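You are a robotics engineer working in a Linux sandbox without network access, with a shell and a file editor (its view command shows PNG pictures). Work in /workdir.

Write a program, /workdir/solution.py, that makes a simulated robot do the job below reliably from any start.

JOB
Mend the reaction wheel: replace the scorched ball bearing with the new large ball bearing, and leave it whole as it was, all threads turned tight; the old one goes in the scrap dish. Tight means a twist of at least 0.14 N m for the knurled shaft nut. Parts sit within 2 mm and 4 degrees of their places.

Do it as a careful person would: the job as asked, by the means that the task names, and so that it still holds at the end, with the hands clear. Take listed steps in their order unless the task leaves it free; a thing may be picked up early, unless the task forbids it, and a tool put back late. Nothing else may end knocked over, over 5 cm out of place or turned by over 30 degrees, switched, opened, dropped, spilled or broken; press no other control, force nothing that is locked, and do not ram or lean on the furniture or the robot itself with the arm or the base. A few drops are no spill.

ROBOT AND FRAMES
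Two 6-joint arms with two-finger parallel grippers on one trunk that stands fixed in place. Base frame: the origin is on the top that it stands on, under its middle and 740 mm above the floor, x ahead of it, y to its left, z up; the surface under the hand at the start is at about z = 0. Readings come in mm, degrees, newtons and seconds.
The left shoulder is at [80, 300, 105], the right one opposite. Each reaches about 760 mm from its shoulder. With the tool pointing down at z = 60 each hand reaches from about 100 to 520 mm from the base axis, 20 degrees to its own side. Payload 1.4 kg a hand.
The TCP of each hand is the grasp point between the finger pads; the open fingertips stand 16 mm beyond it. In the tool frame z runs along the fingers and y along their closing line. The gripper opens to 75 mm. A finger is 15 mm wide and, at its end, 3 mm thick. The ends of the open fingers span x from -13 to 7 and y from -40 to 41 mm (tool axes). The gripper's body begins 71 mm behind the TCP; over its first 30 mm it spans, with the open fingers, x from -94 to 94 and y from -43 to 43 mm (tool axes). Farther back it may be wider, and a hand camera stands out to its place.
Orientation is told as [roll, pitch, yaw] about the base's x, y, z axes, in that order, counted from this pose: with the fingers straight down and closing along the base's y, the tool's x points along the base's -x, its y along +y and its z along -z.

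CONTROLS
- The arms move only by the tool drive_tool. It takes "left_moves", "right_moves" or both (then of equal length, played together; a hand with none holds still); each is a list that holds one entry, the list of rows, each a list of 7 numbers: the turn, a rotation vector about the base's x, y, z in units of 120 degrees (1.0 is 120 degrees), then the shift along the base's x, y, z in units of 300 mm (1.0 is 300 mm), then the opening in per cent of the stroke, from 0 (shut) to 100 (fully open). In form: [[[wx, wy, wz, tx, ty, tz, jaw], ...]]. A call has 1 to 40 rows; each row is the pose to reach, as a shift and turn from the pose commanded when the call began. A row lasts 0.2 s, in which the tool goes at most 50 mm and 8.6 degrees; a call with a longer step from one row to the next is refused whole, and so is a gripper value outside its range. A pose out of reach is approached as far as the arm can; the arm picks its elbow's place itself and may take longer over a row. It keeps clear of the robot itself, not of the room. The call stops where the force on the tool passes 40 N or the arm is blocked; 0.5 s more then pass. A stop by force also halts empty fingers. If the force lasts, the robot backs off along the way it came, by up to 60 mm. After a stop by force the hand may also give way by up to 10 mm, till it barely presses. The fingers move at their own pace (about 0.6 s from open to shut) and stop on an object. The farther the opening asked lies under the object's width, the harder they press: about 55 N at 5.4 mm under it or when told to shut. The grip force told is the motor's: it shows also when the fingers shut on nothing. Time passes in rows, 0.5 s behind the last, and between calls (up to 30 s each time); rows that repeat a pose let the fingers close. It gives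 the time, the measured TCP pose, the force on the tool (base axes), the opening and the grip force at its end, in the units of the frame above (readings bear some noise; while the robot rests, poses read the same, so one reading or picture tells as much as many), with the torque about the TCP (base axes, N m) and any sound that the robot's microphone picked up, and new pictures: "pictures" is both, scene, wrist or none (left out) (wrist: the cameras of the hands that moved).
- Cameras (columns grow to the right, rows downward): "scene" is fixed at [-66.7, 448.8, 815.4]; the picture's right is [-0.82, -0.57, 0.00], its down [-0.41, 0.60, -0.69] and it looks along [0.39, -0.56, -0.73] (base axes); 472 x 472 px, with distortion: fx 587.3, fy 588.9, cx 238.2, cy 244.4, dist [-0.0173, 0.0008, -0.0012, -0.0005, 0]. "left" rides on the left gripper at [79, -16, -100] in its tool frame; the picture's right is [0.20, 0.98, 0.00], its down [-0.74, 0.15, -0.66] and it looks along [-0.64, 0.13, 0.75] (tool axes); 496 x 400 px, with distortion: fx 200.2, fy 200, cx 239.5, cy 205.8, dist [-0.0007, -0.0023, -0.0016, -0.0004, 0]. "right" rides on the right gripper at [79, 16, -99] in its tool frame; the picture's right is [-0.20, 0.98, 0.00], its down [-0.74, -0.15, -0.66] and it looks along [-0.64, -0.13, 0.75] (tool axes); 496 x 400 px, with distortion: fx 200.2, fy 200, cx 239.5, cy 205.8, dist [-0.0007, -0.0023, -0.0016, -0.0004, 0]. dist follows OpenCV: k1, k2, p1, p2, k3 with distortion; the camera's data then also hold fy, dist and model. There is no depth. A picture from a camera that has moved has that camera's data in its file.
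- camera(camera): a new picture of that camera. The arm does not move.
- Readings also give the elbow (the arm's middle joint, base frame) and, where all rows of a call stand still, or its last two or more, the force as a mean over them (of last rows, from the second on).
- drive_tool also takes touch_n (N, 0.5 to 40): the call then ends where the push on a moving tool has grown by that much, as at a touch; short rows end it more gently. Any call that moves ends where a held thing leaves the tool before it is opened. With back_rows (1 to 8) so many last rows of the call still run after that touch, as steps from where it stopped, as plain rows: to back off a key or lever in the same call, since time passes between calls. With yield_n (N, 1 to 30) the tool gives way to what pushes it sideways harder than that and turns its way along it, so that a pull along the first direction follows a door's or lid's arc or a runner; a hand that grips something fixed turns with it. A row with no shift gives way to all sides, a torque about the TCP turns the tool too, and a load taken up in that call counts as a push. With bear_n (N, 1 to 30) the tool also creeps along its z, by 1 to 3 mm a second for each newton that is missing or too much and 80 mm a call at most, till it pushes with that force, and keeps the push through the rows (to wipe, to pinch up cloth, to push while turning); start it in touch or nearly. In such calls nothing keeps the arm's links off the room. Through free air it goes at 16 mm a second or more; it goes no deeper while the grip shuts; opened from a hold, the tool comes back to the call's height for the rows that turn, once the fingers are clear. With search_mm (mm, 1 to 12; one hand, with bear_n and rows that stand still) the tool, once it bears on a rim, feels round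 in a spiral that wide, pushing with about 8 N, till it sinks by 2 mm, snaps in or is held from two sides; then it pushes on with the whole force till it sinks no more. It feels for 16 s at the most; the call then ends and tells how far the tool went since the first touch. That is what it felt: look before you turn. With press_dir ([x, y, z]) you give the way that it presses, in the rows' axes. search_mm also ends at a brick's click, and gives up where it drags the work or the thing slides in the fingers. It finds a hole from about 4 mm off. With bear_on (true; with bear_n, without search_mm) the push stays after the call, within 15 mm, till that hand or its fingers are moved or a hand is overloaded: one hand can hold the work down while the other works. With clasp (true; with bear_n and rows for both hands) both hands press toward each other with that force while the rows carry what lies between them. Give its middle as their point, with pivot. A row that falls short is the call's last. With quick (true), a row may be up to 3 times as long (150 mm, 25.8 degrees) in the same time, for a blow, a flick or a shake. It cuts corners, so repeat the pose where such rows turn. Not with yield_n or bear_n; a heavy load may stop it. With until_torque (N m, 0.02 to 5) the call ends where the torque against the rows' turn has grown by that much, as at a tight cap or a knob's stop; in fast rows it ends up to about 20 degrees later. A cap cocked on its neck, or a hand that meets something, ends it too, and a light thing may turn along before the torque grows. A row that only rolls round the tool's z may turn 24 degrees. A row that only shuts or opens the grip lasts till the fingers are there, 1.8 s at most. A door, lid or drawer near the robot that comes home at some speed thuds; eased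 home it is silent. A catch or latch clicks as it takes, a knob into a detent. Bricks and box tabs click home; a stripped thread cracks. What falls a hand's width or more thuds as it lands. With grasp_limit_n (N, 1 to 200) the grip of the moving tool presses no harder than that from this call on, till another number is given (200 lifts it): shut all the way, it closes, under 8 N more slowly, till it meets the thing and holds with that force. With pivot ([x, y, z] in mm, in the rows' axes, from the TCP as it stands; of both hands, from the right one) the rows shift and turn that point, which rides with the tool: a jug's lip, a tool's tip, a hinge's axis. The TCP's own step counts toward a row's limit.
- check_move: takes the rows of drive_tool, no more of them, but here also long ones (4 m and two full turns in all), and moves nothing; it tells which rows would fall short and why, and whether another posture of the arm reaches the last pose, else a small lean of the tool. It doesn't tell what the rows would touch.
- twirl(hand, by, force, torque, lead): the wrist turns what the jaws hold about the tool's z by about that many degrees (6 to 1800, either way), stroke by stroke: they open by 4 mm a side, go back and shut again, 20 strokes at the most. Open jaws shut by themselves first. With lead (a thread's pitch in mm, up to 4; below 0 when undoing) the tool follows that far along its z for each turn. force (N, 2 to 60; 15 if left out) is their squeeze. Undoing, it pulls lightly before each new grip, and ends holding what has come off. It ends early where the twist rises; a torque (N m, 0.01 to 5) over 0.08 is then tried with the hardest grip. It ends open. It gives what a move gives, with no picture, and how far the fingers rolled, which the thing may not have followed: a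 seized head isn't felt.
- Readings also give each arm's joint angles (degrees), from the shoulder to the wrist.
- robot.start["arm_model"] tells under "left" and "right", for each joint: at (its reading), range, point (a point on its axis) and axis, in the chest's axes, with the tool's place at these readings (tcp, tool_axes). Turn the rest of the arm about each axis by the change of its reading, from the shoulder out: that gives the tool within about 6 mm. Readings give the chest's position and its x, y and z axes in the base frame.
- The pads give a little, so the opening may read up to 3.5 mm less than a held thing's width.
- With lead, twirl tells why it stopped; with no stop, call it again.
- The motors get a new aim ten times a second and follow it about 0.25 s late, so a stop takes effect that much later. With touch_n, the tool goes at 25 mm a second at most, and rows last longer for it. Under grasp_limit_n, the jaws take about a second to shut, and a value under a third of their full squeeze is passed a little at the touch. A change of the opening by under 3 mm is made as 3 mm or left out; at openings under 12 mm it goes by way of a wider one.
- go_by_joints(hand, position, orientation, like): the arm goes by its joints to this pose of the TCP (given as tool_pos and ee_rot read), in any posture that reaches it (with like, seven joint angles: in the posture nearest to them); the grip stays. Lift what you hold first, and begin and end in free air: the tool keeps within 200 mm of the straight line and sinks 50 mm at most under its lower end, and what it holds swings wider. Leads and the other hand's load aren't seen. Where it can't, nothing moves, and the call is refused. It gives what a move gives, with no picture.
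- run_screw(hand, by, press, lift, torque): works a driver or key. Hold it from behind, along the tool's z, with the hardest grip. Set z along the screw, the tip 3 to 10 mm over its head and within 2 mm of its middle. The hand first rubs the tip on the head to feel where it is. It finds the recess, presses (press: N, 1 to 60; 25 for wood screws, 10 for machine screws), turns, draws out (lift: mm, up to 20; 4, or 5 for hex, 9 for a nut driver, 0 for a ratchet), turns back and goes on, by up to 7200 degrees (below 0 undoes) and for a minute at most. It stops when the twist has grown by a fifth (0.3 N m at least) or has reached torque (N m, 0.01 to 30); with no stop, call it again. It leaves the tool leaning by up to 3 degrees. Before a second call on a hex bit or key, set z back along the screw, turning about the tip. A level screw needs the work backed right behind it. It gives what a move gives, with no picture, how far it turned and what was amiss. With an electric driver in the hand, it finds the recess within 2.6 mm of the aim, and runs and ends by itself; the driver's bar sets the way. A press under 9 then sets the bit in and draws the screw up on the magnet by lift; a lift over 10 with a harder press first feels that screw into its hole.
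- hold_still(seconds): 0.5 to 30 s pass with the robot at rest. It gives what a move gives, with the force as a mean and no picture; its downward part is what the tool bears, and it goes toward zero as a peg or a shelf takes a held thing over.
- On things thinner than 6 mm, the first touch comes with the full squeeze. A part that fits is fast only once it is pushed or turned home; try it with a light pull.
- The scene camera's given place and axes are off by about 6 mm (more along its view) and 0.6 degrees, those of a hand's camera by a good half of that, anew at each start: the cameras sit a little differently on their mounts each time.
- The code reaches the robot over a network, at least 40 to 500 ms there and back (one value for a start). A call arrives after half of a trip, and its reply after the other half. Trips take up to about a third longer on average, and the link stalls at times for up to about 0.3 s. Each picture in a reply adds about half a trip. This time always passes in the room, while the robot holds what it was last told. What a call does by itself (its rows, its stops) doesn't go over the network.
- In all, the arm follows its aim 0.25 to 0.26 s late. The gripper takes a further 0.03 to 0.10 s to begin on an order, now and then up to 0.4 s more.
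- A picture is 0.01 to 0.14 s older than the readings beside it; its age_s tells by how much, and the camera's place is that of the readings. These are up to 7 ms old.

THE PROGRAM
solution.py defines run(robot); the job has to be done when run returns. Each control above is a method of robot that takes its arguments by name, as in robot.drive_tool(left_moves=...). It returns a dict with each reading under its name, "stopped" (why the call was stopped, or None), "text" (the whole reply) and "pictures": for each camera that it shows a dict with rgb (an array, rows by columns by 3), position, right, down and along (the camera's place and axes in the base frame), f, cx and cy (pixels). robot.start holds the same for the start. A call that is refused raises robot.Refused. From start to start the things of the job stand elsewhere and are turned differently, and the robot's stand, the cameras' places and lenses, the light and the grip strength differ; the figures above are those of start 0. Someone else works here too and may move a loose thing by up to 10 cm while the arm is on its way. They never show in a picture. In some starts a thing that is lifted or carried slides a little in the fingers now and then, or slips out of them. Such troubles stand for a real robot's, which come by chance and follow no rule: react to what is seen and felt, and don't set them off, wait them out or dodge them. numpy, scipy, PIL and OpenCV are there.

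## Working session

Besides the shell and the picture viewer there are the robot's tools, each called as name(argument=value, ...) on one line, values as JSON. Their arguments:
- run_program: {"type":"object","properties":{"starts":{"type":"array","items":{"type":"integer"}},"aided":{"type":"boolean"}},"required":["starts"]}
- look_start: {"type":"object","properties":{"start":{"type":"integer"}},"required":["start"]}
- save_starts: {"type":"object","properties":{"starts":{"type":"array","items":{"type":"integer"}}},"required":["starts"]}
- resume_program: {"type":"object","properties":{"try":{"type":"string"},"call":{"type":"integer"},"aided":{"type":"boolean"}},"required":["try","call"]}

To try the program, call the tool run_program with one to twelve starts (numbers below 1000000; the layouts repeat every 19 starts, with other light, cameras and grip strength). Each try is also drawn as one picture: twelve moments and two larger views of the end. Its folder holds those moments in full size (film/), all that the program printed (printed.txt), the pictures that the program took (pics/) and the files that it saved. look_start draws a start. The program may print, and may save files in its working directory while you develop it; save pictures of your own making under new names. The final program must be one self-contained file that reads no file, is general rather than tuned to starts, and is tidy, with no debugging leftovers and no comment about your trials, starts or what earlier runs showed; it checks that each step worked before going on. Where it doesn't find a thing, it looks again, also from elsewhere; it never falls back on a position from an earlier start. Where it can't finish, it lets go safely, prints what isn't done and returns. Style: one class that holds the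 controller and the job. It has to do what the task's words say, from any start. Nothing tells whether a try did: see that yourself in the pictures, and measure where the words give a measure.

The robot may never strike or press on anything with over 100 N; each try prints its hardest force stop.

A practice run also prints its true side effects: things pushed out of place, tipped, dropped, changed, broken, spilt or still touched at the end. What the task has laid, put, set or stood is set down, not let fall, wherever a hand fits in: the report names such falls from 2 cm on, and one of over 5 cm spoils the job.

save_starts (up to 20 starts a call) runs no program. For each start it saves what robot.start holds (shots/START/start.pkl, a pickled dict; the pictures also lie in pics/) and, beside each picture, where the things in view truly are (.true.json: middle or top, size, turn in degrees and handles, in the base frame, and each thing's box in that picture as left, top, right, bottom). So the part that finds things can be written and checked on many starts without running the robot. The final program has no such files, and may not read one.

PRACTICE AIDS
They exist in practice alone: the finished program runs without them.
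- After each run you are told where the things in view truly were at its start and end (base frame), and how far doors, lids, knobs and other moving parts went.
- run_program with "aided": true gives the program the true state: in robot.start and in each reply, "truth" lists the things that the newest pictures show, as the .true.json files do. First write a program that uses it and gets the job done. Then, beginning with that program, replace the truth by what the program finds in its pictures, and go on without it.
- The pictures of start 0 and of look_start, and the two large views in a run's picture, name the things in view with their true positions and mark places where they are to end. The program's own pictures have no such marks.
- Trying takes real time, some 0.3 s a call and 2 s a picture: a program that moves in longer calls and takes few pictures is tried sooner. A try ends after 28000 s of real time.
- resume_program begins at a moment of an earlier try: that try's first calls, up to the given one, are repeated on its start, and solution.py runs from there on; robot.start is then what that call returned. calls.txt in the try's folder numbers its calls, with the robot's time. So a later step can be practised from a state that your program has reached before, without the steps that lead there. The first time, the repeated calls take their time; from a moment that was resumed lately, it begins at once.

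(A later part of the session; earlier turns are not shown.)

run_program(starts=[414,415,416,417,418,421,423,424,425,426], aided=true)

```text
start 414: the program ran to its end; ended at 686 s after 442 calls; force stops 0; side effects: none; picture: runs/064_start414/film.png
truly, at the start (base frame, mm): large ball bearing middle [326.0, -56.0, 5.0], turned -127.0 degrees; wheel cover middle [270.0, 80.0, 61.0], turned -90.0 degrees; scrap dish inside top [173.0, -166.0, 4.0], turned 121.0 degrees; leaflet middle [562.0, 165.0, 133.0], turned -87.0 degrees; scrap dish middle [173.0, -166.0, 11.0], turned 121.0 degrees
truly, at the end (base frame, mm): wheel cover middle [270.0, 80.0, 61.0], turned -90.0 degrees; scorched ball bearing middle [172.0, -165.0, 9.0], turned -120.0 degrees; scrap dish inside top [173.0, -166.0, 4.0], turned 121.0 degrees; scrap dish middle [173.0, -166.0, 11.0], turned 121.0 degrees; metal wrist band middle [197.0, -720.0, 30.0], turned -90.0 degrees; wrist band tester test button middle [347.0, -835.0, 83.0], slid to -0.0 (shut 0.0, open 5.0); metal wrist band middle [197.0, -862.0, 30.0], turned -60.0 degrees
truly, parts that move: wrist band tester test button slides from 0 (shut) to 5 (open) mm: -0 at the start, -0 to -0 on the way, -0 at the end
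## inspect new bearing 6-24 at [1 3] est [55 -138 5] tilt 1 true [56 -136 5] tilt 0
## blind False
## forced spot cover 69 off, direction 280
## not bare cover 36
## lower cover True 1.1 40
## forced spot nut 17 off, direction 195
## lower nut False 12.7 83
## lower nut True 2.3 87
## forced spot flywheel 45 off, direction 273
## not bare flywheel 102
## lower flywheel True -0.1 106
## hold nut yaw -30 lean -30
## collar False 176
## lower nut True 0.4 197
## inspect nut 199-208 at [-123 -74] est [-127 -73 14] tilt 89 true [-125 -72 14] tilt 90
## hold nut yaw -5 lean -15
## lower nut True 0.5 229
## inspect nut 231-240 at [-116 -97] est [-115 -97 8] tilt 179 true [-114 -96 13] tilt 148
## sabotaged -1.0 240
## collar True 245
## inspect nut 245-254 at [-114 -96] est [-115 -97 8] tilt 179 true [-114 -96 13] tilt 148
## hold nut yaw -45 lean -20
## lower nut True -2.7 285
## inspect nut 287-296 at [25 314] est [40 317 4] tilt 179 true [41 315 7] tilt 180
## hold nut yaw 60 lean -35
## lower nut True 4.0 319
## inspect nut 321-330 at [-116 -99] est [-116 -103 16] tilt 92 true [-114 -102 14] tilt 90
## hold nut yaw 2 lean -10
## lower nut True -0.8 355
## inspect nut 357-366 at [-116 -95] est [-114 -87 9] tilt 1 true [-112 -87 7] tilt 0
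The wheel is mended.
   TRUTH large bal [0 0] z26 tilt0 | wheel cov [0 0] z18 tilt0 | scrap dis [-97 -246] z0 tilt0 | flywheel [0 0] z27 tilt0 | small bal [0 0] z54 tilt0 | knurled s [0 0] z65 tilt0 | scorched  [-98 -245] z4 tilt0

start 415: the program ran to its end; ended at 2828 s after 1777 calls; force stops 0; side effects: none; picture: runs/064_start415/film.png
truly, at the start (base frame, mm): large ball bearing middle [128.0, 80.0, 5.0], turned 132.0 degrees; wheel cover middle [270.0, 80.0, 61.0], turned -90.0 degrees; scrap dish inside top [291.0, -94.0, 4.0], turned 104.0 degrees; scrap dish middle [291.0, -94.0, 11.0], turned 104.0 degrees; leaflet middle [519.0, -31.0, 133.0], turned -99.0 degrees
truly, at the end (base frame, mm): knurled shaft nut middle [296.0, 216.0, 7.0], turned -136.0 degrees; wheel cover middle [94.0, 51.0, 43.0], turned -124.0 degrees; scorched ball bearing middle [291.0, -97.0, 9.0], turned -105.0 degrees; scrap dish inside top [290.0, -95.0, 4.0], turned 104.0 degrees; metal wrist band middle [197.0, -720.0, 30.0], turned -90.0 degrees; wrist band tester test button middle [347.0, -835.0, 83.0], slid to -0.0 (shut 0.0, open 5.0); scrap dish middle [290.0, -95.0, 11.0], turned 104.0 degrees; metal wrist band middle [197.0, -862.0, 30.0], turned -60.0 degrees
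truly, parts that move: wrist band tester test button slides from 0 (shut) to 5 (open) mm: -0 at the start, -0 to -0 on the way, -0 at the end; soldering station power switch turns from 0 (shut) to 38 (open) degrees: -0 at the start, -0 to -0 on the way, -0 at the end
 True 0.2 80
## hold new bearing yaw 105 lean -5
## inspect new bearing 100-110 at [-141 -0] est - true [-148 -5 5] tilt 0
## inspect new bearing 164-173 at [3 94] est - true [-148 -5 5] tilt 0
Trying again, as the new bearing was not found.
== recover: checkpoint 221 t=425 bia
## inspect new bearing 233-242 at [-137 6] est - true [-148 -5 5] tilt 0
## inspect new bearing 293-302 at [11 -247] est - true [-148 -5 5] tilt 0
The other hand could not help, as the new bearing was not found.
## inspect new bearing 351-361 at [-141 1] est - true [-148 -5 5] tilt 0
Trying again, as the new bearing was not found.
== recover: checkpoint 463 t=788 bia
## inspect new bearing 475-484 at [-136 7] est - true [-148 -5 5] tilt 0
## inspect new bearing 529-538 at [141 -309] est - true [-148 -5 5] tilt 0
## inspect new bearing 544-553 at [12 -247] est - true [-148 -5 5] tilt 0
## inspect new bearing 556-565 at [118 -285] est - true [-148 -5 5] tilt 0
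## inspect new bearing 565-574 at [123 -256] est - true [-148 -5 5] tilt 0
The other hand could not help, as the new bearing was not found.
## inspect new bearing 620-630 at [-140 1] est - true [-148 -5 5] tilt 0
Trying again, as the new bearing was not found.
== recover: checkpoint 732 t=1207 bi
## inspect new bearing 744-753 at [-137 6] est - true [-148 -5 5] tilt 0
## inspect new bearing 801-810 at [112 -292] est - true [-148 -5 5] tilt 0
## inspect new bearing 813-822 at [9 -247] est - true [-148 -5 5] tilt 0
The other hand could not help, as the new bearing was not found.
## inspect new bearing 871-881 at [-140 1] est - true [-148 -5 5] tilt 0
## inspect new bearing 902-905 at [-266 -141] est - true [-148 -5 5] tilt 0
## inspect new bearing 938-947 at [-4 93] est - true [-148 -5 5] tilt 0
Trying again, as the new bearing was not found.
== recover: checkpoint 995 t=1622 bi
## inspect new bearing 1007-1016 at [-137 6] est - true [-148 -5 5] tilt 0
## inspect new bearing 1067-1076 at [11 -247] est - true [-148 -5 5] tilt 0
## inspect new bearing 1079-1088 at [121 -269] est - true [-148 -5 5] tilt 0
The other hand could not help, as the new bearing was not found.
## inspect new bearing 1134-1144 at [-140 1] est - true [-148 -5 5] tilt 0
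## inspect new bearing 1198-1207 at [-5 93] est - true [-148 -5 5] tilt 0
   TRUTH large bal [-148 -5] z0 tilt0 | wheel cov [-176 -29] z0 tilt0 | scrap dis [20 -175] z0 tilt0 | flywheel [38 256] z0 tilt0 | small bal [38 255] z27 tilt0 | knurled s [26 136] z0 tilt0 | scorched  [21 -177] z4 tilt0

start 416: the program ran to its end; ended at 684 s after 340 calls; force stops 0; side effects: none; picture: runs/064_start416/film.png
truly, at the start (base frame, mm): large ball bearing middle [129.0, 48.0, 5.0], turned 164.0 degrees; wheel cover middle [270.0, 80.0, 61.0], turned -90.0 degrees; scrap dish inside top [298.0, -102.0, 4.0], turned 81.0 degrees; scrap dish middle [298.0, -102.0, 11.0], turned 81.0 degrees; leaflet middle [550.0, 29.0, 133.0], turned -103.0 degrees
truly, at the end (base frame, mm): wheel cover middle [270.0, 80.0, 61.0], turned -91.0 degrees; scorched ball bearing middle [298.0, -104.0, 9.0], turned -104.0 degrees; scrap dish inside top [298.0, -102.0, 4.0], turned 81.0 degrees; scrap dish middle [298.0, -102.0, 11.0], turned 81.0 degrees; leaflet middle [550.0, 29.0, 133.0], turned -103.0 degrees; metal wrist band middle [197.0, -720.0, 30.0], turned -90.0 degrees; wrist band tester test button middle [347.0, -835.0, 83.0], slid to -0.0 (shut 0.0, open 5.0); metal wrist band middle [197.0, -862.0, 30.0], turned -60.0 degrees
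truly, parts that move: wrist band tester test button slides from 0 (shut) to 5 (open) mm: -0 at the start, -0 to -0 on the way, -0 at the end
## blind False
## forced spot cover 61 off, direction 327
## not bare cover 15
## lower cover True 1.5 19
## forced spot nut 5 off, direction 289
## lower nut False 10.4 63
## lower nut True 1.2 67
## forced spot flywheel 47 off, direction 224
## lower flywheel False 8.3 82
## lower flywheel True 3.6 86
## hold nut yaw 60 lean -35
## collar False 157
## lower nut True 2.0 166
## inspect nut 168-177 at [12 312] est [10 310 16] tilt 89 true [11 308 14] tilt 90
## hold nut yaw -0 lean -20
## lower nut True 2.4 189
## inspect nut 191-200 at [13 312] est [10 309 8] tilt 180 true [11 307 7] tilt 180
## sabotaged -1.0 200
## collar True 205
## inspect nut 205-214 at [9 309] est [11 309 8] tilt 179 true [11 307 7] tilt 180
## hold nut yaw 60 lean -35
## lower nut True 2.4 228
## inspect nut 230-239 at [12 311] est [5 315 15] tilt 91 true [6 313 14] tilt 90
## hold nut yaw 2 lean -20
## lower nut True -0.6 251
## inspect nut 253-262 at [9 310] est [2 310 9] tilt 0 true [2 309 7] tilt 0
The wheel is mended.
   TRUTH large bal [0 0] z26 tilt0 | wheel cov [0 0] z18 tilt0 | scrap dis [28 -182] z0 tilt0 | flywheel [0 0] z27 tilt0 | small bal [0 0] z54 tilt0 | knurled s [0 0] z65 tilt0 | scorched  [28 -184] z4 tilt0

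start 417: the program ran to its end; ended at 805 s after 423 calls; force stops 0; side effects: none; picture: runs/064_start417/film.png
truly, at the start (base frame, mm): large ball bearing middle [126.0, 196.0, 5.0], turned -130.0 degrees; wheel cover middle [270.0, 180.0, 61.0], turned -90.0 degrees; scrap dish inside top [276.0, -7.0, 4.0], turned 2.0 degrees; leaflet middle [512.0, 130.0, 133.0], turned -78.0 degrees; scrap dish middle [276.0, -7.0, 11.0], turned 2.0 degrees
truly, at the end (base frame, mm): wheel cover middle [270.0, 180.0, 61.0], turned -90.0 degrees; scorched ball bearing middle [277.0, -8.0, 9.0], turned -112.0 degrees; scrap dish inside top [276.0, -7.0, 4.0], turned 2.0 degrees; scrap dish middle [276.0, -7.0, 11.0], turned 2.0 degrees; metal wrist band middle [197.0, -620.0, 30.0], turned -90.0 degrees; leaflet middle [512.0, 130.0, 133.0], turned -78.0 degrees; wrist band tester test button middle [347.0, -735.0, 83.0], slid to -0.0 (shut 0.0, open 5.0); metal wrist band middle [197.0, -762.0, 30.0], turned -60.0 degrees
truly, parts that move: wrist band tester test button slides from 0 (shut) to 5 (open) mm: -0 at the start, -0 to -0 on the way, -0 at the end
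## inspect new bearing 6-15 at [-1 1] est - true [-144 16 5] tilt 0
## inspect new bearing 21-35 at [-144 13] est [-145 12 6] tilt 1 true [-144 16 5] tilt 0
## blind False
## lower cover True 1.0 45
## lower nut True 2.0 87
## lower flywheel True 3.5 103
## hold nut yaw -60 lean -35
## collar False 175
## detour 194 2 left [184 71 36] ['[184 71 87]', '[379 479 150]', '[249 479 92]', '[249 479 38]']
## lower nut True 1.7 199
## inspect nut 201-210 at [-30 302] est [-38 303 16] tilt 88 true [-32 302 14] tilt 90
## hold nut yaw 2 lean -20
## lower nut True 1.6 233
## inspect nut 235-244 at [-46 297] est [-47 294 9] tilt 179 true [-42 293 7] tilt 180
## sabotaged -1.0 244
## collar True 249
## inspect nut 249-258 at [-49 294] est [-48 294 9] tilt 180 true [-42 293 7] tilt 180
## hold nut yaw 60 lean -35
## lower nut True 1.9 280
## inspect nut 282-291 at [-45 297] est [-52 297 16] tilt 92 true [-46 296 14] tilt 90
## hold nut yaw 1 lean -20
## lower nut True -0.7 313
## inspect nut 315-324 at [-47 296] est [-52 292 10] tilt 1 true [-47 291 7] tilt 0
Trying again, as the cover slipped out of the fingers.
== recover: checkpoint 385 t=740 bia
## inspect cover 389-398 at [16 168] est [51 174 43] tilt 1 true [55 172 43] tilt 0
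The wheel is mended.
   TRUTH large bal [0 0] z26 tilt0 | wheel cov [0 0] z18 tilt0 | scrap dis [6 -187] z0 tilt0 | flywheel [0 0] z27 tilt0 | small bal [0 0] z54 tilt0 | knurled s [0 0] z65 tilt0 | scorched  [7 -188] z4 tilt0

start 418: the program ran to its end; ended at 854 s after 451 calls; force stops 0; side effects: none; picture: runs/064_start418/film.png
truly, at the start (base frame, mm): large ball bearing middle [182.0, -40.0, 5.0], turned 69.0 degrees; wheel cover middle [270.0, 80.0, 61.0], turned -90.0 degrees; scrap dish inside top [320.0, -210.0, 4.0], turned -90.0 degrees; scrap dish middle [320.0, -210.0, 11.0], turned -90.0 degrees; leaflet middle [584.0, -38.0, 133.0], turned -91.0 degrees
truly, at the end (base frame, mm): wheel cover middle [270.0, 80.0, 61.0], turned -89.0 degrees; scorched ball bearing middle [324.0, -212.0, 9.0], turned -106.0 degrees; scrap dish inside top [320.0, -210.0, 4.0], turned -90.0 degrees; scrap dish middle [320.0, -210.0, 11.0], turned -90.0 degrees; metal wrist band middle [197.0, -720.0, 30.0], turned -90.0 degrees; leaflet middle [584.0, -38.0, 133.0], turned -91.0 degrees; wrist band tester test button middle [347.0, -835.0, 83.0], slid to -0.0 (shut 0.0, open 5.0); metal wrist band middle [197.0, -862.0, 30.0], turned -60.0 degrees
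truly, parts that move: wrist band tester test button slides from 0 (shut) to 5 (open) mm: -0 at the start, -0 to -0 on the way, -0 at the end
## blind False
## forced spot cover 61 off, direction 288
## lower cover False 13.3 17
## lower cover True 0.7 21
## forced spot nut 22 off, direction 268
## lower nut False 13.3 70
## lower nut True 3.5 74
## forced spot flywheel 43 off, direction 355
## not bare flywheel 90
## lower flywheel True 2.2 94
Trying again, as the new bearing slipped out of the fingers.
== recover: checkpoint 124 t=248 bia
## inspect new bearing 128-137 at [-81 -119] est [-118 -127 6] tilt 1 true [-116 -127 5] tilt 180
## hold nut yaw -90 lean -35
## collar False 186
## lower nut True -0.6 197
## inspect nut 199-208 at [36 321] est [36 316 14] tilt 88 true [36 314 14] tilt 90
## hold nut yaw 1 lean -25
## lower nut True -0.7 219
## inspect nut 221-230 at [37 321] est [38 320 6] tilt 178 true [37 318 7] tilt 180
## sabotaged -1.0 230
## collar True 235
## inspect nut 235-244 at [37 319] est [38 320 6] tilt 179 true [37 318 7] tilt 180
## hold nut yaw 45 lean -35
Trying again, as the nut slipped out of the fingers.
== recover: checkpoint 256 t=471 bia
## inspect nut 260-269 at [39 318] est [50 326 6] tilt 178 true [48 324 7] tilt 180
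## hold nut yaw 45 lean -35
## lower nut True 0.2 281
## inspect nut 283-292 at [37 321] est [34 321 13] tilt 92 true [33 319 14] tilt 90
## hold nut yaw -1 lean -25
## lower nut True -3.7 305
## inspect nut 307-316 at [36 321] est [31 315 7] tilt 1 true [30 314 7] tilt 0
Trying again, as the nut slipped out of the fingers.
== recover: checkpoint 326 t=592 bia
## inspect nut 330-339 at [32 311] est [16 331 7] tilt 179 true [15 329 7] tilt 180
## hold nut yaw 30 lean -35
## lower nut True 0.4 350
## inspect nut 352-361 at [31 326] est [32 319 14] tilt 92 true [31 317 14] tilt 90
## hold nut yaw 7 lean -30
   TRUTH large bal [0 0] z26 tilt180 | wheel cov [0 0] z18 tilt0 | scrap dis [50 -290] z0 tilt0 | flywheel [0 0] z27 tilt0 | small bal [0 0] z54 tilt0 | knurled s [0 0] z65 tilt0 | scorched  [54 -292] z4 tilt0

start 421: the program ran to its end; ended at 704 s after 438 calls; force stops 0; side effects: none; picture: runs/064_start421/film.png
truly, at the start (base frame, mm): large ball bearing middle [280.0, -59.0, 5.0], turned 163.0 degrees; wheel cover middle [270.0, 80.0, 61.0], turned -90.0 degrees; scrap dish inside top [320.0, -210.0, 4.0], turned -90.0 degrees; scrap dish middle [320.0, -210.0, 11.0], turned -90.0 degrees; leaflet middle [489.0, -29.0, 133.0], turned -88.0 degrees
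truly, at the end (base frame, mm): wheel cover middle [270.0, 80.0, 61.0], turned -91.0 degrees; scorched ball bearing middle [320.0, -211.0, 9.0], turned -108.0 degrees; scrap dish inside top [320.0, -210.0, 4.0], turned -90.0 degrees; scrap dish middle [320.0, -210.0, 11.0], turned -90.0 degrees; leaflet middle [489.0, -29.0, 133.0], turned -88.0 degrees; metal wrist band middle [197.0, -720.0, 30.0], turned -90.0 degrees; wrist band tester test button middle [347.0, -835.0, 83.0], slid to -0.0 (shut 0.0, open 5.0); metal wrist band middle [197.0, -862.0, 30.0], turned -60.0 degrees
truly, parts that move: wrist band tester test button slides from 0 (shut) to 5 (open) mm: -0 at the start, -0 to -0 on the way, -0 at the end
## inspect new bearing 6-24 at [0 1] est [10 -141 6] tilt 1 true [10 -139 5] tilt 0
## blind True
## forced spot cover 53 off, direction 284
## not bare cover 35
## lower cover False 12.8 36
## lower cover True 2.1 40
## forced spot nut 16 off, direction 116
## not bare nut 84
## lower nut False 11.8 85
## lower nut True 1.8 89
## forced spot flywheel 59 off, direction 255
## not bare flywheel 103
## lower flywheel False 8.7 104
## lower flywheel True 0.4 108
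## hold nut yaw -45 lean -30
## collar False 174
## lower nut True -0.7 199
## inspect nut 201-210 at [18 315] est [14 314 14] tilt 87 true [16 311 14] tilt 90
## hold nut yaw -1 lean -25
## lower nut True -0.3 235
## inspect nut 237-246 at [18 315] est [18 318 6] tilt 179 true [20 315 7] tilt 180
## sabotaged -1.0 246
## collar True 251
## lower nut True -2.0 267
Trying again, as the nut does not take the thread.
== recover: checkpoint 269 t=424 bia
## inspect nut 273-282 at [-117 -10] est [-117 -9 8] tilt 180 true [-115 -8 7] tilt 179
## hold nut yaw -45 lean -30
## lower nut True -0.4 311
## inspect nut 313-322 at [18 315] est [15 314 12] tilt 92 true [17 311 14] tilt 90
## hold nut yaw 1 lean -25
## lower nut True -3.9 351
## inspect nut 353-362 at [20 315] est [13 316 6] tilt 1 true [16 313 7] tilt 0
The wheel is mended.
   TRUTH large bal [0 0] z26 tilt0 | wheel cov [0 0] z18 tilt0 | scrap dis [50 -290] z0 tilt0 | flywheel [0 0] z27 tilt0 | small bal [0 0] z54 tilt0 | knurled s [0 0] z65 tilt0 | scorched  [50 -291] z4 tilt0

start 423: the program ran to its end; ended at 691 s after 436 calls; force stops 0; side effects: none; picture: runs/064_start423/film.png
truly, at the start (base frame, mm): large ball bearing middle [99.0, -89.0, 5.0], turned 141.0 degrees; wheel cover middle [270.0, 80.0, 61.0], turned -90.0 degrees; scrap dish inside top [320.0, -210.0, 4.0], turned -90.0 degrees; scrap dish middle [320.0, -210.0, 11.0], turned -90.0 degrees; leaflet middle [539.0, 74.0, 133.0], turned -80.0 degrees
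truly, at the end (base frame, mm): wheel cover middle [270.0, 80.0, 61.0], turned -90.0 degrees; scorched ball bearing middle [321.0, -216.0, 9.0], turned -107.0 degrees; scrap dish middle [320.0, -210.0, 11.0], turned -90.0 degrees; metal wrist band middle [197.0, -720.0, 30.0], turned -90.0 degrees; leaflet middle [539.0, 74.0, 133.0], turned -80.0 degrees; wrist band tester test button middle [347.0, -835.0, 83.0], slid to -0.0 (shut 0.0, open 5.0); metal wrist band middle [197.0, -862.0, 30.0], turned -60.0 degrees
truly, parts that move: wrist band tester test button slides from 0 (shut) to 5 (open) mm: -0 at the start, -0 to -0 on the way, -0 at the end
## blind True
## forced spot cover 38 off, direction 10
## lower cover False 8.3 17
## lower cover True 2.1 21
## forced spot nut 8 off, direction 178
## lower nut False 15.2 70
## lower nut True 1.6 74
## forced spot flywheel 30 off, direction 88
## lower flywheel False 13.8 89
## lower flywheel True -0.2 93
## hold nut yaw -90 lean -35
## collar False 164
## lower nut True -1.0 190
## inspect nut 192-201 at [25 316] est [21 315 14] tilt 88 true [22 312 14] tilt 90
## hold nut yaw -2 lean -20
## lower nut True 0.1 229
## inspect nut 231-240 at [22 317] est [17 316 6] tilt 179 true [23 313 13] tilt 151
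## sabotaged -1.0 240
## collar True 245
## lower nut True -1.7 262
Trying again, as the nut does not take the thread.
== recover: checkpoint 264 t=409 bia
## inspect nut 268-277 at [-8 -124] est [-9 -125 7] tilt 179 true [-9 -124 7] tilt 180
## hold nut yaw -90 lean -35
## lower nut True -0.4 305
## inspect nut 307-316 at [21 316] est [17 318 13] tilt 93 true [18 315 14] tilt 90
## hold nut yaw -0 lean -20
## lower nut True -3.3 346
## inspect nut 348-357 at [23 317] est [16 318 6] tilt 1 true [17 315 7] tilt 0
The wheel is mended.
   TRUTH large bal [0 0] z26 tilt0 | wheel cov [0 0] z18 tilt0 | scrap dis [50 -290] z0 tilt0 | flywheel [1 0] z27 tilt0 | small bal [0 0] z54 tilt0 | knurled s [0 0] z65 tilt0 | scorched  [51 -296] z4 tilt0

start 424: the program ran to its end; ended at 1928 s after 1731 calls; force stops 0; side effects: none; picture: runs/064_start424/film.png
truly, at the start (base frame, mm): large ball bearing middle [121.0, -24.0, 5.0], turned 176.0 degrees; wheel cover middle [270.0, 80.0, 61.0], turned -90.0 degrees; scrap dish inside top [320.0, -210.0, 4.0], turned -90.0 degrees; scrap dish middle [320.0, -210.0, 11.0], turned -90.0 degrees; leaflet middle [506.0, -50.0, 133.0], turned -92.0 degrees
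truly, at the end (base frame, mm): flywheel middle [320.0, 330.0, 15.0], turned -36.0 degrees; small ball bearing middle [320.0, 330.0, 32.0], turned -36.0 degrees; knurled shaft nut middle [304.0, 214.0, 7.0], turned -130.0 degrees; wheel cover middle [111.0, -70.0, 43.0], turned -124.0 degrees; scorched ball bearing middle [320.0, -212.0, 9.0], turned -107.0 degrees; scrap dish inside top [320.0, -210.0, 4.0], turned -90.0 degrees; metal wrist band middle [197.0, -720.0, 30.0], turned -90.0 degrees; scrap dish middle [320.0, -210.0, 11.0], turned -90.0 degrees; wrist band tester test button middle [347.0, -835.0, 83.0], slid to -0.0 (shut 0.0, open 5.0); metal wrist band middle [197.0, -862.0, 30.0], turned -60.0 degrees
truly, parts that move: wrist band tester test button slides from 0 (shut) to 5 (open) mm: -0 at the start, -0 to -0 on the way, -0 at the end; rework spares cabinet fifth drawer slides from 0 (shut) to 447 (open) mm: 0 at the start, 0 to 0 on the way, 0 at the end; soldering station power switch turns from 0 (shut) to 38 (open) degrees: -0 at the start, -0 to -0 on the way, -0 at the end
d new bearing yaw -30 lean 30
## inspect new bearing 100-109 at [-145 -104] est - true [-150 -113 5] tilt 0
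Trying again, as the new bearing was not found.
== recover: checkpoint 211 t=295 bia
## inspect new bearing 223-232 at [-147 -107] est - true [-150 -113 5] tilt 0
## inspect new bearing 277-286 at [148 -341] est - true [-150 -113 5] tilt 0
The other hand could not help, as the new bearing was not found.
## inspect new bearing 344-353 at [-145 -103] est - true [-150 -113 5] tilt 0
## inspect new bearing 425-434 at [20 301] est - true [-150 -113 5] tilt 0
Trying again, as the new bearing was not found.
== recover: checkpoint 464 t=562 bia
## inspect new bearing 476-485 at [-147 -107] est - true [-150 -113 5] tilt 0
## inspect new bearing 527-536 at [123 -320] est - true [-150 -113 5] tilt 0
## inspect new bearing 548-557 at [152 -345] est - true [-150 -113 5] tilt 0
The other hand could not help, as the new bearing was not found.
## inspect new bearing 600-609 at [-145 -103] est - true [-150 -113 5] tilt 0
Trying again, as the new bearing was not found.
== recover: checkpoint 711 t=829 bia
## inspect new bearing 723-732 at [-147 -107] est - true [-150 -113 5] tilt 0
## inspect new bearing 774-783 at [123 -318] est - true [-150 -113 5] tilt 0
## inspect new bearing 795-804 at [151 -344] est - true [-150 -113 5] tilt 0
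The other hand could not help, as the new bearing was not found.
## inspect new bearing 847-856 at [-145 -103] est - true [-150 -113 5] tilt 0
Trying again, as the new bearing was not found.
== recover: checkpoint 958 t=1096 bi
## inspect new bearing 970-979 at [-147 -107] est - true [-150 -113 5] tilt 0
## inspect new bearing 1021-1030 at [124 -318] est - true [-150 -113 5] tilt 0
## inspect new bearing 1033-1042 at [145 -343] est - true [-150 -113 5] tilt 0
## inspect new bearing 1084-1093 at [270 -351] est - true [-150 -113 5] tilt 0
## inspect new bearing 1093-1102 at [240 -350] est - true [-150 -113 5] tilt 0
The other hand could not help, as the new bearing was not found.
## inspect new bearing 1112-1121 at [-145 -103] est - true [-150 -113 5] tilt 0
Trying again, as the new bearing was not found.
== recover: checkpoint 1223 t=1390 b
## inspect new bearing 1235-1244 at [-147 -107] est - true [-150 -113 5] tilt 0
   TRUTH large bal [-150 -113] z0 tilt0 | wheel cov [-159 -150] z0 tilt0 | scrap dis [50 -290] z0 tilt0 | flywheel [50 250] z0 tilt0 | small bal [50 250] z27 tilt0 | knurled s [34 134] z0 tilt0 | scorched  [50 -292] z4 tilt0

start 425: the program ran to its end; ended at 742 s after 363 calls; force stops 0; side effects: none; picture: runs/064_start425/film.png
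truly, at the start (base frame, mm): large ball bearing middle [165.0, -135.0, 5.0], turned 97.0 degrees; wheel cover middle [220.0, 80.0, 61.0], turned -90.0 degrees; scrap dish inside top [270.0, -210.0, 4.0], turned -90.0 degrees; scrap dish middle [270.0, -210.0, 11.0], turned -90.0 degrees; leaflet middle [470.0, -38.0, 133.0], turned -79.0 degrees
truly, at the end (base frame, mm): wheel cover middle [220.0, 80.0, 61.0], turned -90.0 degrees; scorched ball bearing middle [270.0, -205.0, 9.0], turned -101.0 degrees; scrap dish inside top [270.0, -210.0, 4.0], turned -90.0 degrees; scrap dish middle [270.0, -210.0, 11.0], turned -90.0 degrees; leaflet middle [470.0, -38.0, 133.0], turned -79.0 degrees; metal wrist band middle [147.0, -720.0, 30.0], turned -90.0 degrees; metal wrist band middle [147.0, -862.0, 30.0], turned -60.0 degrees
truly, parts that move: wrist band tester test button slides from 0 (shut) to 5 (open) mm: -0 at the start, -0 to -0 on the way, -0 at the end
## blind False
## forced spot cover 53 off, direction 128
## lower cover False 11.8 17
## lower cover True 0.6 21
## forced spot nut 23 off, direction 203
## lower nut False 16.7 69
## lower nut True 4.4 73
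## forced spot flywheel 55 off, direction 175
## lower flywheel False 7.8 88
## lower flywheel True 3.4 93
## hold nut yaw -60 lean -35
## collar False 163
## lower nut True -0.3 173
## inspect nut 175-184 at [60 318] est [56 317 15] tilt 88 true [60 314 14] tilt 90
## hold nut yaw -1 lean -20
## lower nut True 0.6 197
## inspect nut 199-208 at [18 382] est [21 381 8] tilt 179 true [27 377 7] tilt 180
## sabotaged -1.0 208
## collar True 213
## inspect nut 213-222 at [21 380] est [21 381 8] tilt 179 true [27 377 7] tilt 180
## hold nut yaw 60 lean -35
## lower nut True 0.1 237
## inspect nut 239-248 at [60 318] est - true [56 321 14] tilt 90
## inspect nut 251-260 at [51 325] est [52 323 15] tilt 91 true [56 321 14] tilt 90
## hold nut yaw 4 lean -20
## lower nut True -1.8 273
## inspect nut 275-284 at [21 383] est [18 381 8] tilt 1 true [23 378 7] tilt 0
The wheel is mended.
   TRUTH large bal [0 0] z26 tilt0 | wheel cov [0 0] z18 tilt0 | scrap dis [50 -290] z0 tilt0 | flywheel [0 0] z27 tilt0 | small bal [0 0] z54 tilt0 | knurled s [0 0] z65 tilt0 | scorched  [50 -285] z4 tilt0

start 426: the program ran to its end; ended at 1635 s after 794 calls; force stops 0; side effects: none; picture: runs/064_start426/film.png
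truly, at the start (base frame, mm): large ball bearing middle [361.0, -66.0, 5.0], turned 98.0 degrees; wheel cover middle [270.0, 80.0, 61.0], turned -90.0 degrees; scrap dish inside top [320.0, -210.0, 4.0], turned -90.0 degrees; scrap dish middle [320.0, -210.0, 11.0], turned -90.0 degrees; leaflet middle [539.0, 156.0, 133.0], turned -91.0 degrees
truly, at the end (base frame, mm): large ball bearing middle [270.0, 80.0, 31.0], turned 147.0 degrees; flywheel middle [270.0, 79.0, 42.0], turned 150.0 degrees; small ball bearing middle [175.0, -6.0, 5.0], turned -172.0 degrees; knurled shaft nut middle [309.0, 95.0, 49.0], turned -133.0 degrees; wheel cover middle [309.0, 251.0, 43.0], turned -55.0 degrees; scorched ball bearing middle [319.0, -209.0, 9.0], turned -107.0 degrees; scrap dish inside top [320.0, -210.0, 4.0], turned -90.0 degrees; leaflet middle [539.0, 156.0, 133.0], turned -91.0 degrees; metal wrist band middle [197.0, -720.0, 30.0], turned -90.0 degrees; scrap dish middle [320.0, -210.0, 11.0], turned -90.0 degrees; wrist band tester test button middle [347.0, -835.0, 83.0], slid to -0.0 (shut 0.0, open 5.0); metal wrist band middle [197.0, -862.0, 30.0], turned -60.0 degrees
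truly, parts that move: wrist band tester test button slides from 0 (shut) to 5 (open) mm: -0 at the start, -0 to -0 on the way, -0 at the end
## inspect new bearing 6-24 at [-0 1] est [90 -148 5] tilt 0 true [91 -146 5] tilt 0
## blind True
## lower cover True 1.6 34
## forced spot nut 19 off, direction 168
## lower nut False 11.2 80
## lower nut True 0.7 84
## lower flywheel True 0.1 99
## hold new bearing yaw -45 lean 5
## hold nut yaw -90 lean -35
## collar False 168
## lower nut True -0.9 181
## inspect nut 183-192 at [-82 -126] est [-83 -124 15] tilt 88 true [-82 -124 14] tilt 90
## hold nut yaw 1 lean -10
## lower nut True -0.7 205
## inspect nut 207-216 at [-84 -123] est [-89 -115 8] tilt 179 true [-87 -114 7] tilt 180
## sabotaged -1.0 216
## collar True 221
## lower nut True -1.4 364
Trying again, as the nut does not take the thread.
== recover: checkpoint 366 t=820 bia
## inspect nut 370-379 at [-19 -130] est [-20 -131 7] tilt 179 true [-20 -130 7] tilt 180
## hold nut yaw -90 lean -35
## lower nut True 0.1 394
## inspect nut 396-405 at [-84 -125] est [-85 -124 15] tilt 93 true [-84 -123 14] tilt 90
## hold nut yaw 1 lean -10
## lower nut True -1.8 418
## inspect nut 420-429 at [-88 -126] est [-91 -123 9] tilt 1 true [-90 -122 7] tilt 0
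Trying again, as the nut does not go on the shaft.
== recover: checkpoint 475 t=986 bia
## lower nut True -2.8 481
## collar False 485
Trying again, as the nut could not be gripped.
== recover: checkpoint 515 t=1041 bi
## inspect nut 519-528 at [-20 -128] est - true [39 15 49] tilt 178
## inspect nut 540-549 at [42 14] est [39 14 49] tilt 178 true [39 15 49] tilt 178
## hold nut yaw 75 lean -30
## inspect nut 552-561 at [39 14] est [39 14 49] tilt 178 true [39 15 49] tilt 178
## hold nut yaw 75 lean -30
## inspect nut 564-573 at [39 14] est [39 14 49] tilt 178 true [39 15 49] tilt 178
## hold nut yaw 75 lean -30
   TRUTH large bal [0 0] z26 tilt2 | wheel cov [39 171] z0 tilt0 | scrap dis [50 -290] z0 tilt0 | flywheel [0 -1] z25 tilt2 | small bal [-95 -86] z0 tilt0 | knurled s [39 15] z41 tilt178 | scorched  [49 -289] z4 tilt0
```

```bash
cd /workdir/runs; awk '/== tighten the nut/{f=1} f' 064_start426/log.txt | grep -v "reg True" | cut -c1-170 | sed -n 1,75p; echo ......; awk '/== tighten the nut/{f=1} f' 064_start426/log.txt | grep -v "reg True" | cut -c1-170 | grep -n -B40 "does not take" | tail -45
```

```text
== tighten the nut: checkpoint 218 t=410 bias [-0.06 0.04 -0.28 0.09 -0.06 0.04] lag [0.29 0.70 0.44 0.26 0.39 0.46] err [-0.3 0.2 0.1 0.1 -2.2 1.6] jig [267.8 74.3 -0.0]
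   TRUTH large bal [0 0] z26 tilt0 | wheel cov [39 171] z0 tilt0 | scrap dis [50 -290] z0 tilt0 | flywheel [0 0] z27 tilt0 | small bal [0 0] z54 tilt0 | knurled s [-87 -1
   hold nut yaw -30 lean -0
 221 t416 go [-88.3 -113.8 54.0] miss [0.2 1.0 -1.3 0.3 -0.1 0.0] F [-0.7 1.7 0.3] Tz 0.04 w 47.6 
     fit nut 38 0.66 at [-87.30 -113.69 -1.21] tilt [0.0 -0.1] moved [1.0 1.1 -1.2 0.1 0.0] sd [0.09 0.35 0.55 0.29 0.29]
     fit nut 38 0.66 at [-87.30 -113.69 -1.21] tilt [0.0 -0.1] moved [-0.1 0.0 -1.2 0.1 0.0] sd [0.09 0.35 0.55 0.29 0.29]
     fit nut 38 0.66 at [-87.30 -113.69 -1.22] tilt [0.0 -0.1] moved [2.0 -6.0 -1.2 0.1 0.0] sd [0.09 0.35 0.55 0.29 0.29]
## collar True 221
 222 t417 go [-87.1 -112.7 17.8] miss [0.3 -0.6 -1.1 -0.0 -0.1 -0.0] F [0.2 -0.4 4.7] Tz 0.00 w 47.6 
     fit nut 37 0.64 at [-87.51 -113.09 -0.20] tilt [0.0 -0.2] moved [-0.3 0.6 1.0 0.0 -0.0] sd [0.08 0.34 0.37 0.27 0.27]
 223 jaw 0 -> 26.7 54.0 moved [-0.5 0.6 0.1 0.2 0.1 0.4]
 224 t420 go [-88.7 -111.0 36.9] miss [0.2 -0.5 1.8 -0.4 -0.1 0.0] F [0.1 -2.1 -1.2] Tz 0.02 w 26.6 
     fit nut 19 0.46 at [-89.14 -112.08 15.45] tilt [0.6 0.5] moved [-1.4 0.6 0.4 -0.9 0.4] sd [0.23 0.84 0.86 0.74 0.90]
     fit nut 19 0.42 at [-89.85 -121.40 6.34] tilt [4.0 8.5] moved [-0.1 1.9 1.0 2.8 1.7] sd [0.35 1.23 1.15 1.29 1.44]
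 226 t425 go [-1.0 0.8 101.7] miss [-0.3 -1.1 3.5 -0.4 -0.2 0.1] F [-1.7 0.4 -1.3] Tz 0.01 w 26.6 
 227 t426 go [-2.0 1.8 97.2] miss [-0.9 0.5 -0.9 -0.2 0.1 -0.1] F [2.1 -4.0 0.5] Tz 0.02 w 26.6 
 228 t428 go [-2.1 1.7 89.7] miss [-0.6 0.2 0.1 0.3 0.2 0.1] F [0.4 -0.2 0.1] Tz -0.03 w 26.6 {'push': -2.5}
     nut height 6.53 guess 7.00
 229 t430 go [1.9 1.1 88.9] miss [-1.2 -0.8 2.4 0.3 -0.1 -0.4] F [1.4 -1.6 0.1] Tz 0.03 w 26.6 {'push': np.float64(-2.5)}
 230 t435 go [-0.5 -0.9 89.8] miss [-0.4 0.7 -1.6 0.3 0.1 -0.4] F [0.3 -0.7 0.1] Tz 0.01 w 43.6 {'jaw': 44}
     nut height -1.69 guess 5.76
 231 t436 go [-0.5 -0.9 82.3] miss [0.6 -0.2 0.2 0.1 0.0 0.1] F [0.4 -0.1 1.5] Tz 0.01 w 43.6 
     nut height -1.75 guess -1.69
 232 jaw 0 -> 26.5 36.7 moved [0.7 -1.1 -0.6 -0.2 -0.2 -0.2]
 233 t444 go [-1.7 0.9 83.7] miss [0.4 -0.7 1.2 -0.4 -0.3 -0.3] F [-0.9 2.2 -1.9] Tz 0.04 w 26.5 
 234 t447 go [-0.5 -0.9 84.0] miss [0.2 0.2 -0.9 0.0 0.1 0.2] F [0.9 0.3 0.5] Tz -0.03 w 44.5 {'jaw': 44}
     nut height -2.45 guess 0.00
 235 t448 go [-0.5 -0.9 81.5] miss [-0.2 -0.9 2.5 -0.4 -0.3 0.1] F [-0.3 1.7 0.0] Tz -0.02 w 44.5 
     nut height -2.41 guess -2.45
 236 jaw 0 -> 26.9 37.0 moved [0.0 -0.3 -0.3 -0.1 -0.0 0.1]
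 237 t457 go [-0.9 0.6 82.5] miss [-0.3 -1.2 1.7 -0.4 -0.2 -0.4] F [-1.5 1.3 -2.6] Tz 0.01 w 26.9 
 238 t460 go [-0.5 -0.9 84.0] miss [-0.1 1.2 -0.9 0.2 0.1 0.3] F [0.8 -0.1 -0.2] Tz -0.05 w 43.9 {'jaw': 44}
     nut height -1.23 guess 0.00
 239 jaw 0 -> 26.9 37.9 moved [-0.4 0.0 0.0 -0.1 0.1 0.3]
 240 t468 go [-0.8 1.0 85.0] miss [-0.0 -2.2 -0.5 -0.1 -0.0 -0.4] F [-0.8 1.3 0.0] Tz 0.01 w 26.9 
 241 t471 go [-0.5 -0.9 84.0] miss [-0.4 1.5 0.1 -0.0 0.0 0.0] F [1.4 -0.8 1.0] Tz -0.02 w 43.9 {'jaw': 44}
     nut height -1.86 guess 0.00
 242 t472 go [-0.5 -0.9 82.1] miss [0.8 -0.4 0.1 -0.0 -0.0 -0.1] F [1.1 -1.5 1.5] Tz 0.05 w 43.9 
     nut height -1.39 guess -1.86
 243 t473 go [-0.5 -0.9 82.6] miss [1.2 -1.1 0.9 0.0 -0.2 -0.0] F [-0.9 1.9 0.1] Tz -0.02 w 43.9 
     nut height -1.54 guess -1.39
 244 jaw 0 -> 26.4 37.3 moved [1.3 -0.5 0.3 0.1 -0.0 0.2]
 245 t482 go [-0.5 0.4 83.6] miss [-1.2 -1.3 -1.3 -0.2 -0.2 -0.4] F [0.2 0.8 -0.5] Tz 0.03 w 26.4 
 246 t484 go [-0.5 -0.9 84.0] miss [2.0 0.6 -0.5 0.2 0.1 0.1] F [0.6 0.8 -0.6] Tz -0.05 w 44.4 {'jaw': 44}
     nut height -1.43 guess 0.00
 247 t485 go [-0.5 -0.9 82.6] miss [-2.0 0.7 -0.6 0.1 0.0 -0.1] F [-1.8 1.8 -0.9] Tz 0.03 w 44.4 
     nut height -1.03 guess -1.43
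 248 t486 go [-0.5 -0.9 83.0] miss [-0.3 0.6 0.9 0.2 -0.0 0.1] F [0.8 -1.2 -1.2] Tz 0.00 w 44.4 
     nut height -1.01 guess -1.03
 249 jaw 0 -> 26.8 37.7 moved [0.2 0.8 0.4 0.0 -0.1 0.2]
 250 t495 go [-0.5 -0.2 83.2] miss [-0.3 -2.3 -0.3 -0.0 -0.0 -0.4] F [-1.2 1.8 -0.1] Tz 0.02 w 26.8 
 251 t498 go [-0.5 -0.9 84.0] miss [0.2 -0.1 -0.6 0.0 0.1 0.3] F [1.9 -1.2 1.1] Tz -0.06 w 43.8 {'jaw': 44}
     nut height -1.53 guess 0.00
 252 t498 go [-0.5 -0.9 82.5] miss [-0.3 0.4 -1.8 0.2 0.0 -0.1] F [-0.2 0.0 1.1] Tz -0.02 w 43.8 
     nut height -1.41 guess -1.53
 253 t500 go [-0.5 -0.9 82.6] miss [-0.5 -0.5 1.3 -0.3 -0.3 -0.2] F [-1.9 0.6 -0.4] Tz -0.02 w 43.8 
     nut height -1.17 guess -1.41
 254 jaw 0 -> 26.9 37.6 moved [0.3 0.2 -0.1 0.0 -0.1 -0.0]
 255 t510 go [-0.2 -0.4 82.2] miss [-0.7 -2.2 0.9 -0.2 -0.1 -0.3] F [-0.3 -0.1 -1.5] Tz 0.02 w 26.9 
 256 t513 go [-0.5 -0.9 84.0] miss [-0.3 0.3 0.9 -0.2 0.0 -0.1] F [0.5 -0.9 0.2] Tz -0.05 w 44.0 {'jaw': 44}
     nut height -1.6 guess 0.00
 257 jaw 0 -> 26.5 37.8 moved [0.1 -0.7 -0.3 -0.3 -0.1 0.1]
 258 t521 go [-1.8 1.0 84.4] miss [-0.7 -1.7 -1.0 0.0 0.2 -0.6] F [-1.1 0.9 -1.3] Tz 0.00 w 26.5 
 259 t524 go [-0.5 -0.9 84.0] miss [0.6 -0.0 0.0 0.0 -0.0 0.1] F [2.4 -1.7 0.1] Tz -0.04 w 44.5 {'jaw': 44}
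     nut height -2.2 guess 0.00
 260 t525 go [-0.5 -0.9 81.8] miss [0.1 -0.2 -0.8 0.0 -0.0 -0.3] F [0.2 1.2 -1.0] Tz -0.02 w 44.5 
     nut height -1.96 guess -2.20
 261 jaw 0 -> 26.8 37.6 moved [0.1 0.1 -0.2 -0.0 -0.0 0.0]
 262 t534 go [-0.4 0.6 84.5] miss [-0.8 -1.4 -0.6 0.1 0.1 -0.7] F [-0.8 1.1 -1.0] Tz 0.02 w 26.8 
 263 t536 go [-0.5 -0.9 84.0] miss [-0.2 0.7 0.6 0.2 -0.1 0.2] F [2.3 -0.7 0.6] Tz -0.02 w 43.8 {'jaw': 44}
     nut height -2.44 guess 0.00
 264 t537 go [-0.5 -0.9 81.6] miss [1.1 -0.6 0.6 -0.0 -0.2 0.0] F [0.9 -1.1 0.6] Tz 0.00 w 43.8 
     nut height -2.39 guess -2.44
 265 jaw 0 -> 26.9 37.5 moved [1.4 -0.7 -0.2 -0.3 -0.5 0.3]
 266 t546 go [-0.8 0.4 82.9] miss [-0.7 -1.6 2.4 -0.3 -0.2 -0.6] F [0.0 1.4 0.1] Tz 0.01 w 26.9 
......
177-     nut height -2.56 guess -2.59
178- 337 jaw 0 -> 26.9 53.4 moved [-0.3 0.4 -1.2 0.4 0.3 -0.3]
179- 338 t756 go [0.3 -0.9 81.2] miss [0.9 -0.1 0.2 -0.1 -0.5 0.4] F [1.2 -0.2 0.9] Tz 0.01 w 26.9 
180- 339 t760 go [0.9 0.4 82.2] miss [-0.0 -0.1 -0.3 -0.0 0.1 -0.1] F [0.6 -2.4 0.2] Tz 0.03 w 43.9 {'jaw': 44}
181-     nut height -1.36 guess -1.79
182- 340 jaw 0 -> 26.5 53.4 moved [-0.1 0.3 -0.2 0.1 0.0 -0.2]
183- 341 t766 go [-0.2 -1.1 82.8] miss [0.5 -0.0 0.3 0.1 -0.3 0.4] F [0.7 -1.4 0.0] Tz 0.00 w 26.5 
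184- 342 t770 go [0.9 0.4 83.4] miss [-0.8 -0.2 0.1 0.0 -0.0 0.3] F [1.3 -1.4 1.3] Tz 0.05 w 44.5 {'jaw': 44}
185-     nut height -2.56 guess -0.59
186- 343 t771 go [0.9 0.4 81.4] miss [0.2 -0.5 -0.0 0.0 -0.1 -0.2] F [1.5 -0.5 1.0] Tz -0.02 w 44.5 
187-     nut height -2.44 guess -2.56
188- 344 jaw 0 -> 26.5 54.1 moved [0.1 -0.1 -0.0 -0.0 -0.0 -0.0]
189- 345 t776 go [-0.4 -1.6 82.4] miss [0.7 -0.5 -0.6 -0.3 -0.3 0.3] F [1.8 -1.5 -0.1] Tz -0.05 w 26.5 
190- 346 t781 go [0.9 0.4 82.3] miss [0.4 -0.0 -0.6 -0.0 0.1 -0.0] F [0.5 -2.4 0.9] Tz 0.05 w 44.5 {'jaw': 44}
191-     nut height -2.46 guess -1.68
192- 347 jaw 0 -> 26.8 54.1 moved [-0.0 0.2 -0.1 0.1 0.0 -0.0]
193- 348 t786 go [-0.5 -0.8 83.3] miss [0.0 -0.1 -0.3 0.0 -0.1 0.4] F [1.2 -0.6 0.8] Tz -0.02 w 26.8 
194- 349 t790 go [0.9 0.4 82.3] miss [0.5 -0.1 -0.7 0.2 0.2 -0.0] F [0.5 -1.1 0.6] Tz 0.02 w 43.8 {'jaw': 44}
195-     nut height -2.28 guess -1.69
196- 350 t791 go [0.9 0.4 81.7] miss [-0.2 -0.2 0.0 -0.1 -0.0 0.0] F [-2.4 1.7 -1.3] Tz 0.00 w 43.8 
197-     nut height -2.24 guess -2.28
198- 351 jaw 0 -> 26.5 54.1 moved [0.3 -0.1 -0.2 0.2 0.3 0.1]
199- 352 t796 go [-0.5 -0.7 82.7] miss [0.5 0.2 0.7 -0.3 -0.4 0.2] F [0.6 -0.5 0.2] Tz 0.00 w 26.5 
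200- 353 t800 go [0.9 0.4 82.5] miss [0.5 1.9 0.7 0.2 -0.3 -0.0] F [-0.8 0.1 0.4] Tz 0.02 w 44.5 {'jaw': 44}
201-     nut height -2.67 guess -1.48
202- 354 t801 go [0.9 0.4 81.3] miss [-0.5 -0.2 0.7 -0.0 -0.3 0.1] F [-0.1 0.2 0.5] Tz -0.03 w 44.5 
203-     nut height -2.64 guess -2.67
204- 355 jaw 0 -> 26.6 53.9 moved [0.0 0.6 0.1 0.1 -0.1 -0.0]
205- 356 t806 go [-0.1 -2.0 81.6] miss [1.1 -1.0 0.5 -0.2 -0.3 0.5] F [1.1 -1.4 -0.1] Tz -0.04 w 26.6 
206- 357 t808 go [-0.1 -2.0 83.6] miss [1.2 -0.4 -2.1 -0.1 -0.1 0.2] F [-1.5 1.0 -5.9] Tz -0.03 w 26.6 {'push': 6}
207- 358 t809 go [-0.1 -2.0 105.5] miss [1.4 -2.5 4.9 -0.8 -0.2 0.1] F [-0.9 -0.1 -6.0] Tz -0.01 w 26.6 
208- 359 t811 go [-1.8 0.8 105.5] miss [-0.6 -1.2 6.8 -0.5 -0.3 -0.2] F [-2.0 2.2 -5.0] Tz 0.06 w 26.6 
209- 362 t815 go [-21.0 -129.1 34.5] miss [1.6 0.4 -1.6 0.0 0.0 0.2] F [0.5 -0.6 0.4] Tz 0.04 w 26.4 
210-     fit nut 22 0.52 at [-20.11 -131.41 16.64] tilt [0.2 -0.1] moved [-1.1 0.2 -0.6 0.0 0.2] sd [0.50 0.67 0.83 0.74 0.69]
211-     fit nut 20 0.48 at [-16.27 -136.96 9.96] tilt [-2.2 5.1] moved [-0.9 1.6 1.6 0.1 0.6] sd [0.74 1.00 1.17 1.21 1.06]
212- 363 t817 go [-19.9 -129.2 19.1] miss [0.5 0.0 1.1 -0.1 -0.1 0.1] F [-0.1 -1.2 4.6] Tz 0.00 w 26.4 {'push': -1.5}
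213- 364 t818 go [-19.9 -129.2 15.1] miss [0.6 -0.0 -2.6 -0.1 -0.1 0.1] F [0.8 -1.7 6.4] Tz -0.02 w 26.4 {'push': -1.5}
214-## lower nut True -1.4 364
215- 365 jaw 40 -> 40.4 0.0 moved [2.3 1.5 0.2 0.3 -0.3 0.2]
216- 366 t820 go [-18.1 -127.7 45.3] miss [-0.2 0.2 3.1 -0.3 -0.1 -0.0] F [0.4 -2.0 0.2] Tz 0.04 w 40.4 
217:Trying again, as the nut does not take the thread.
```

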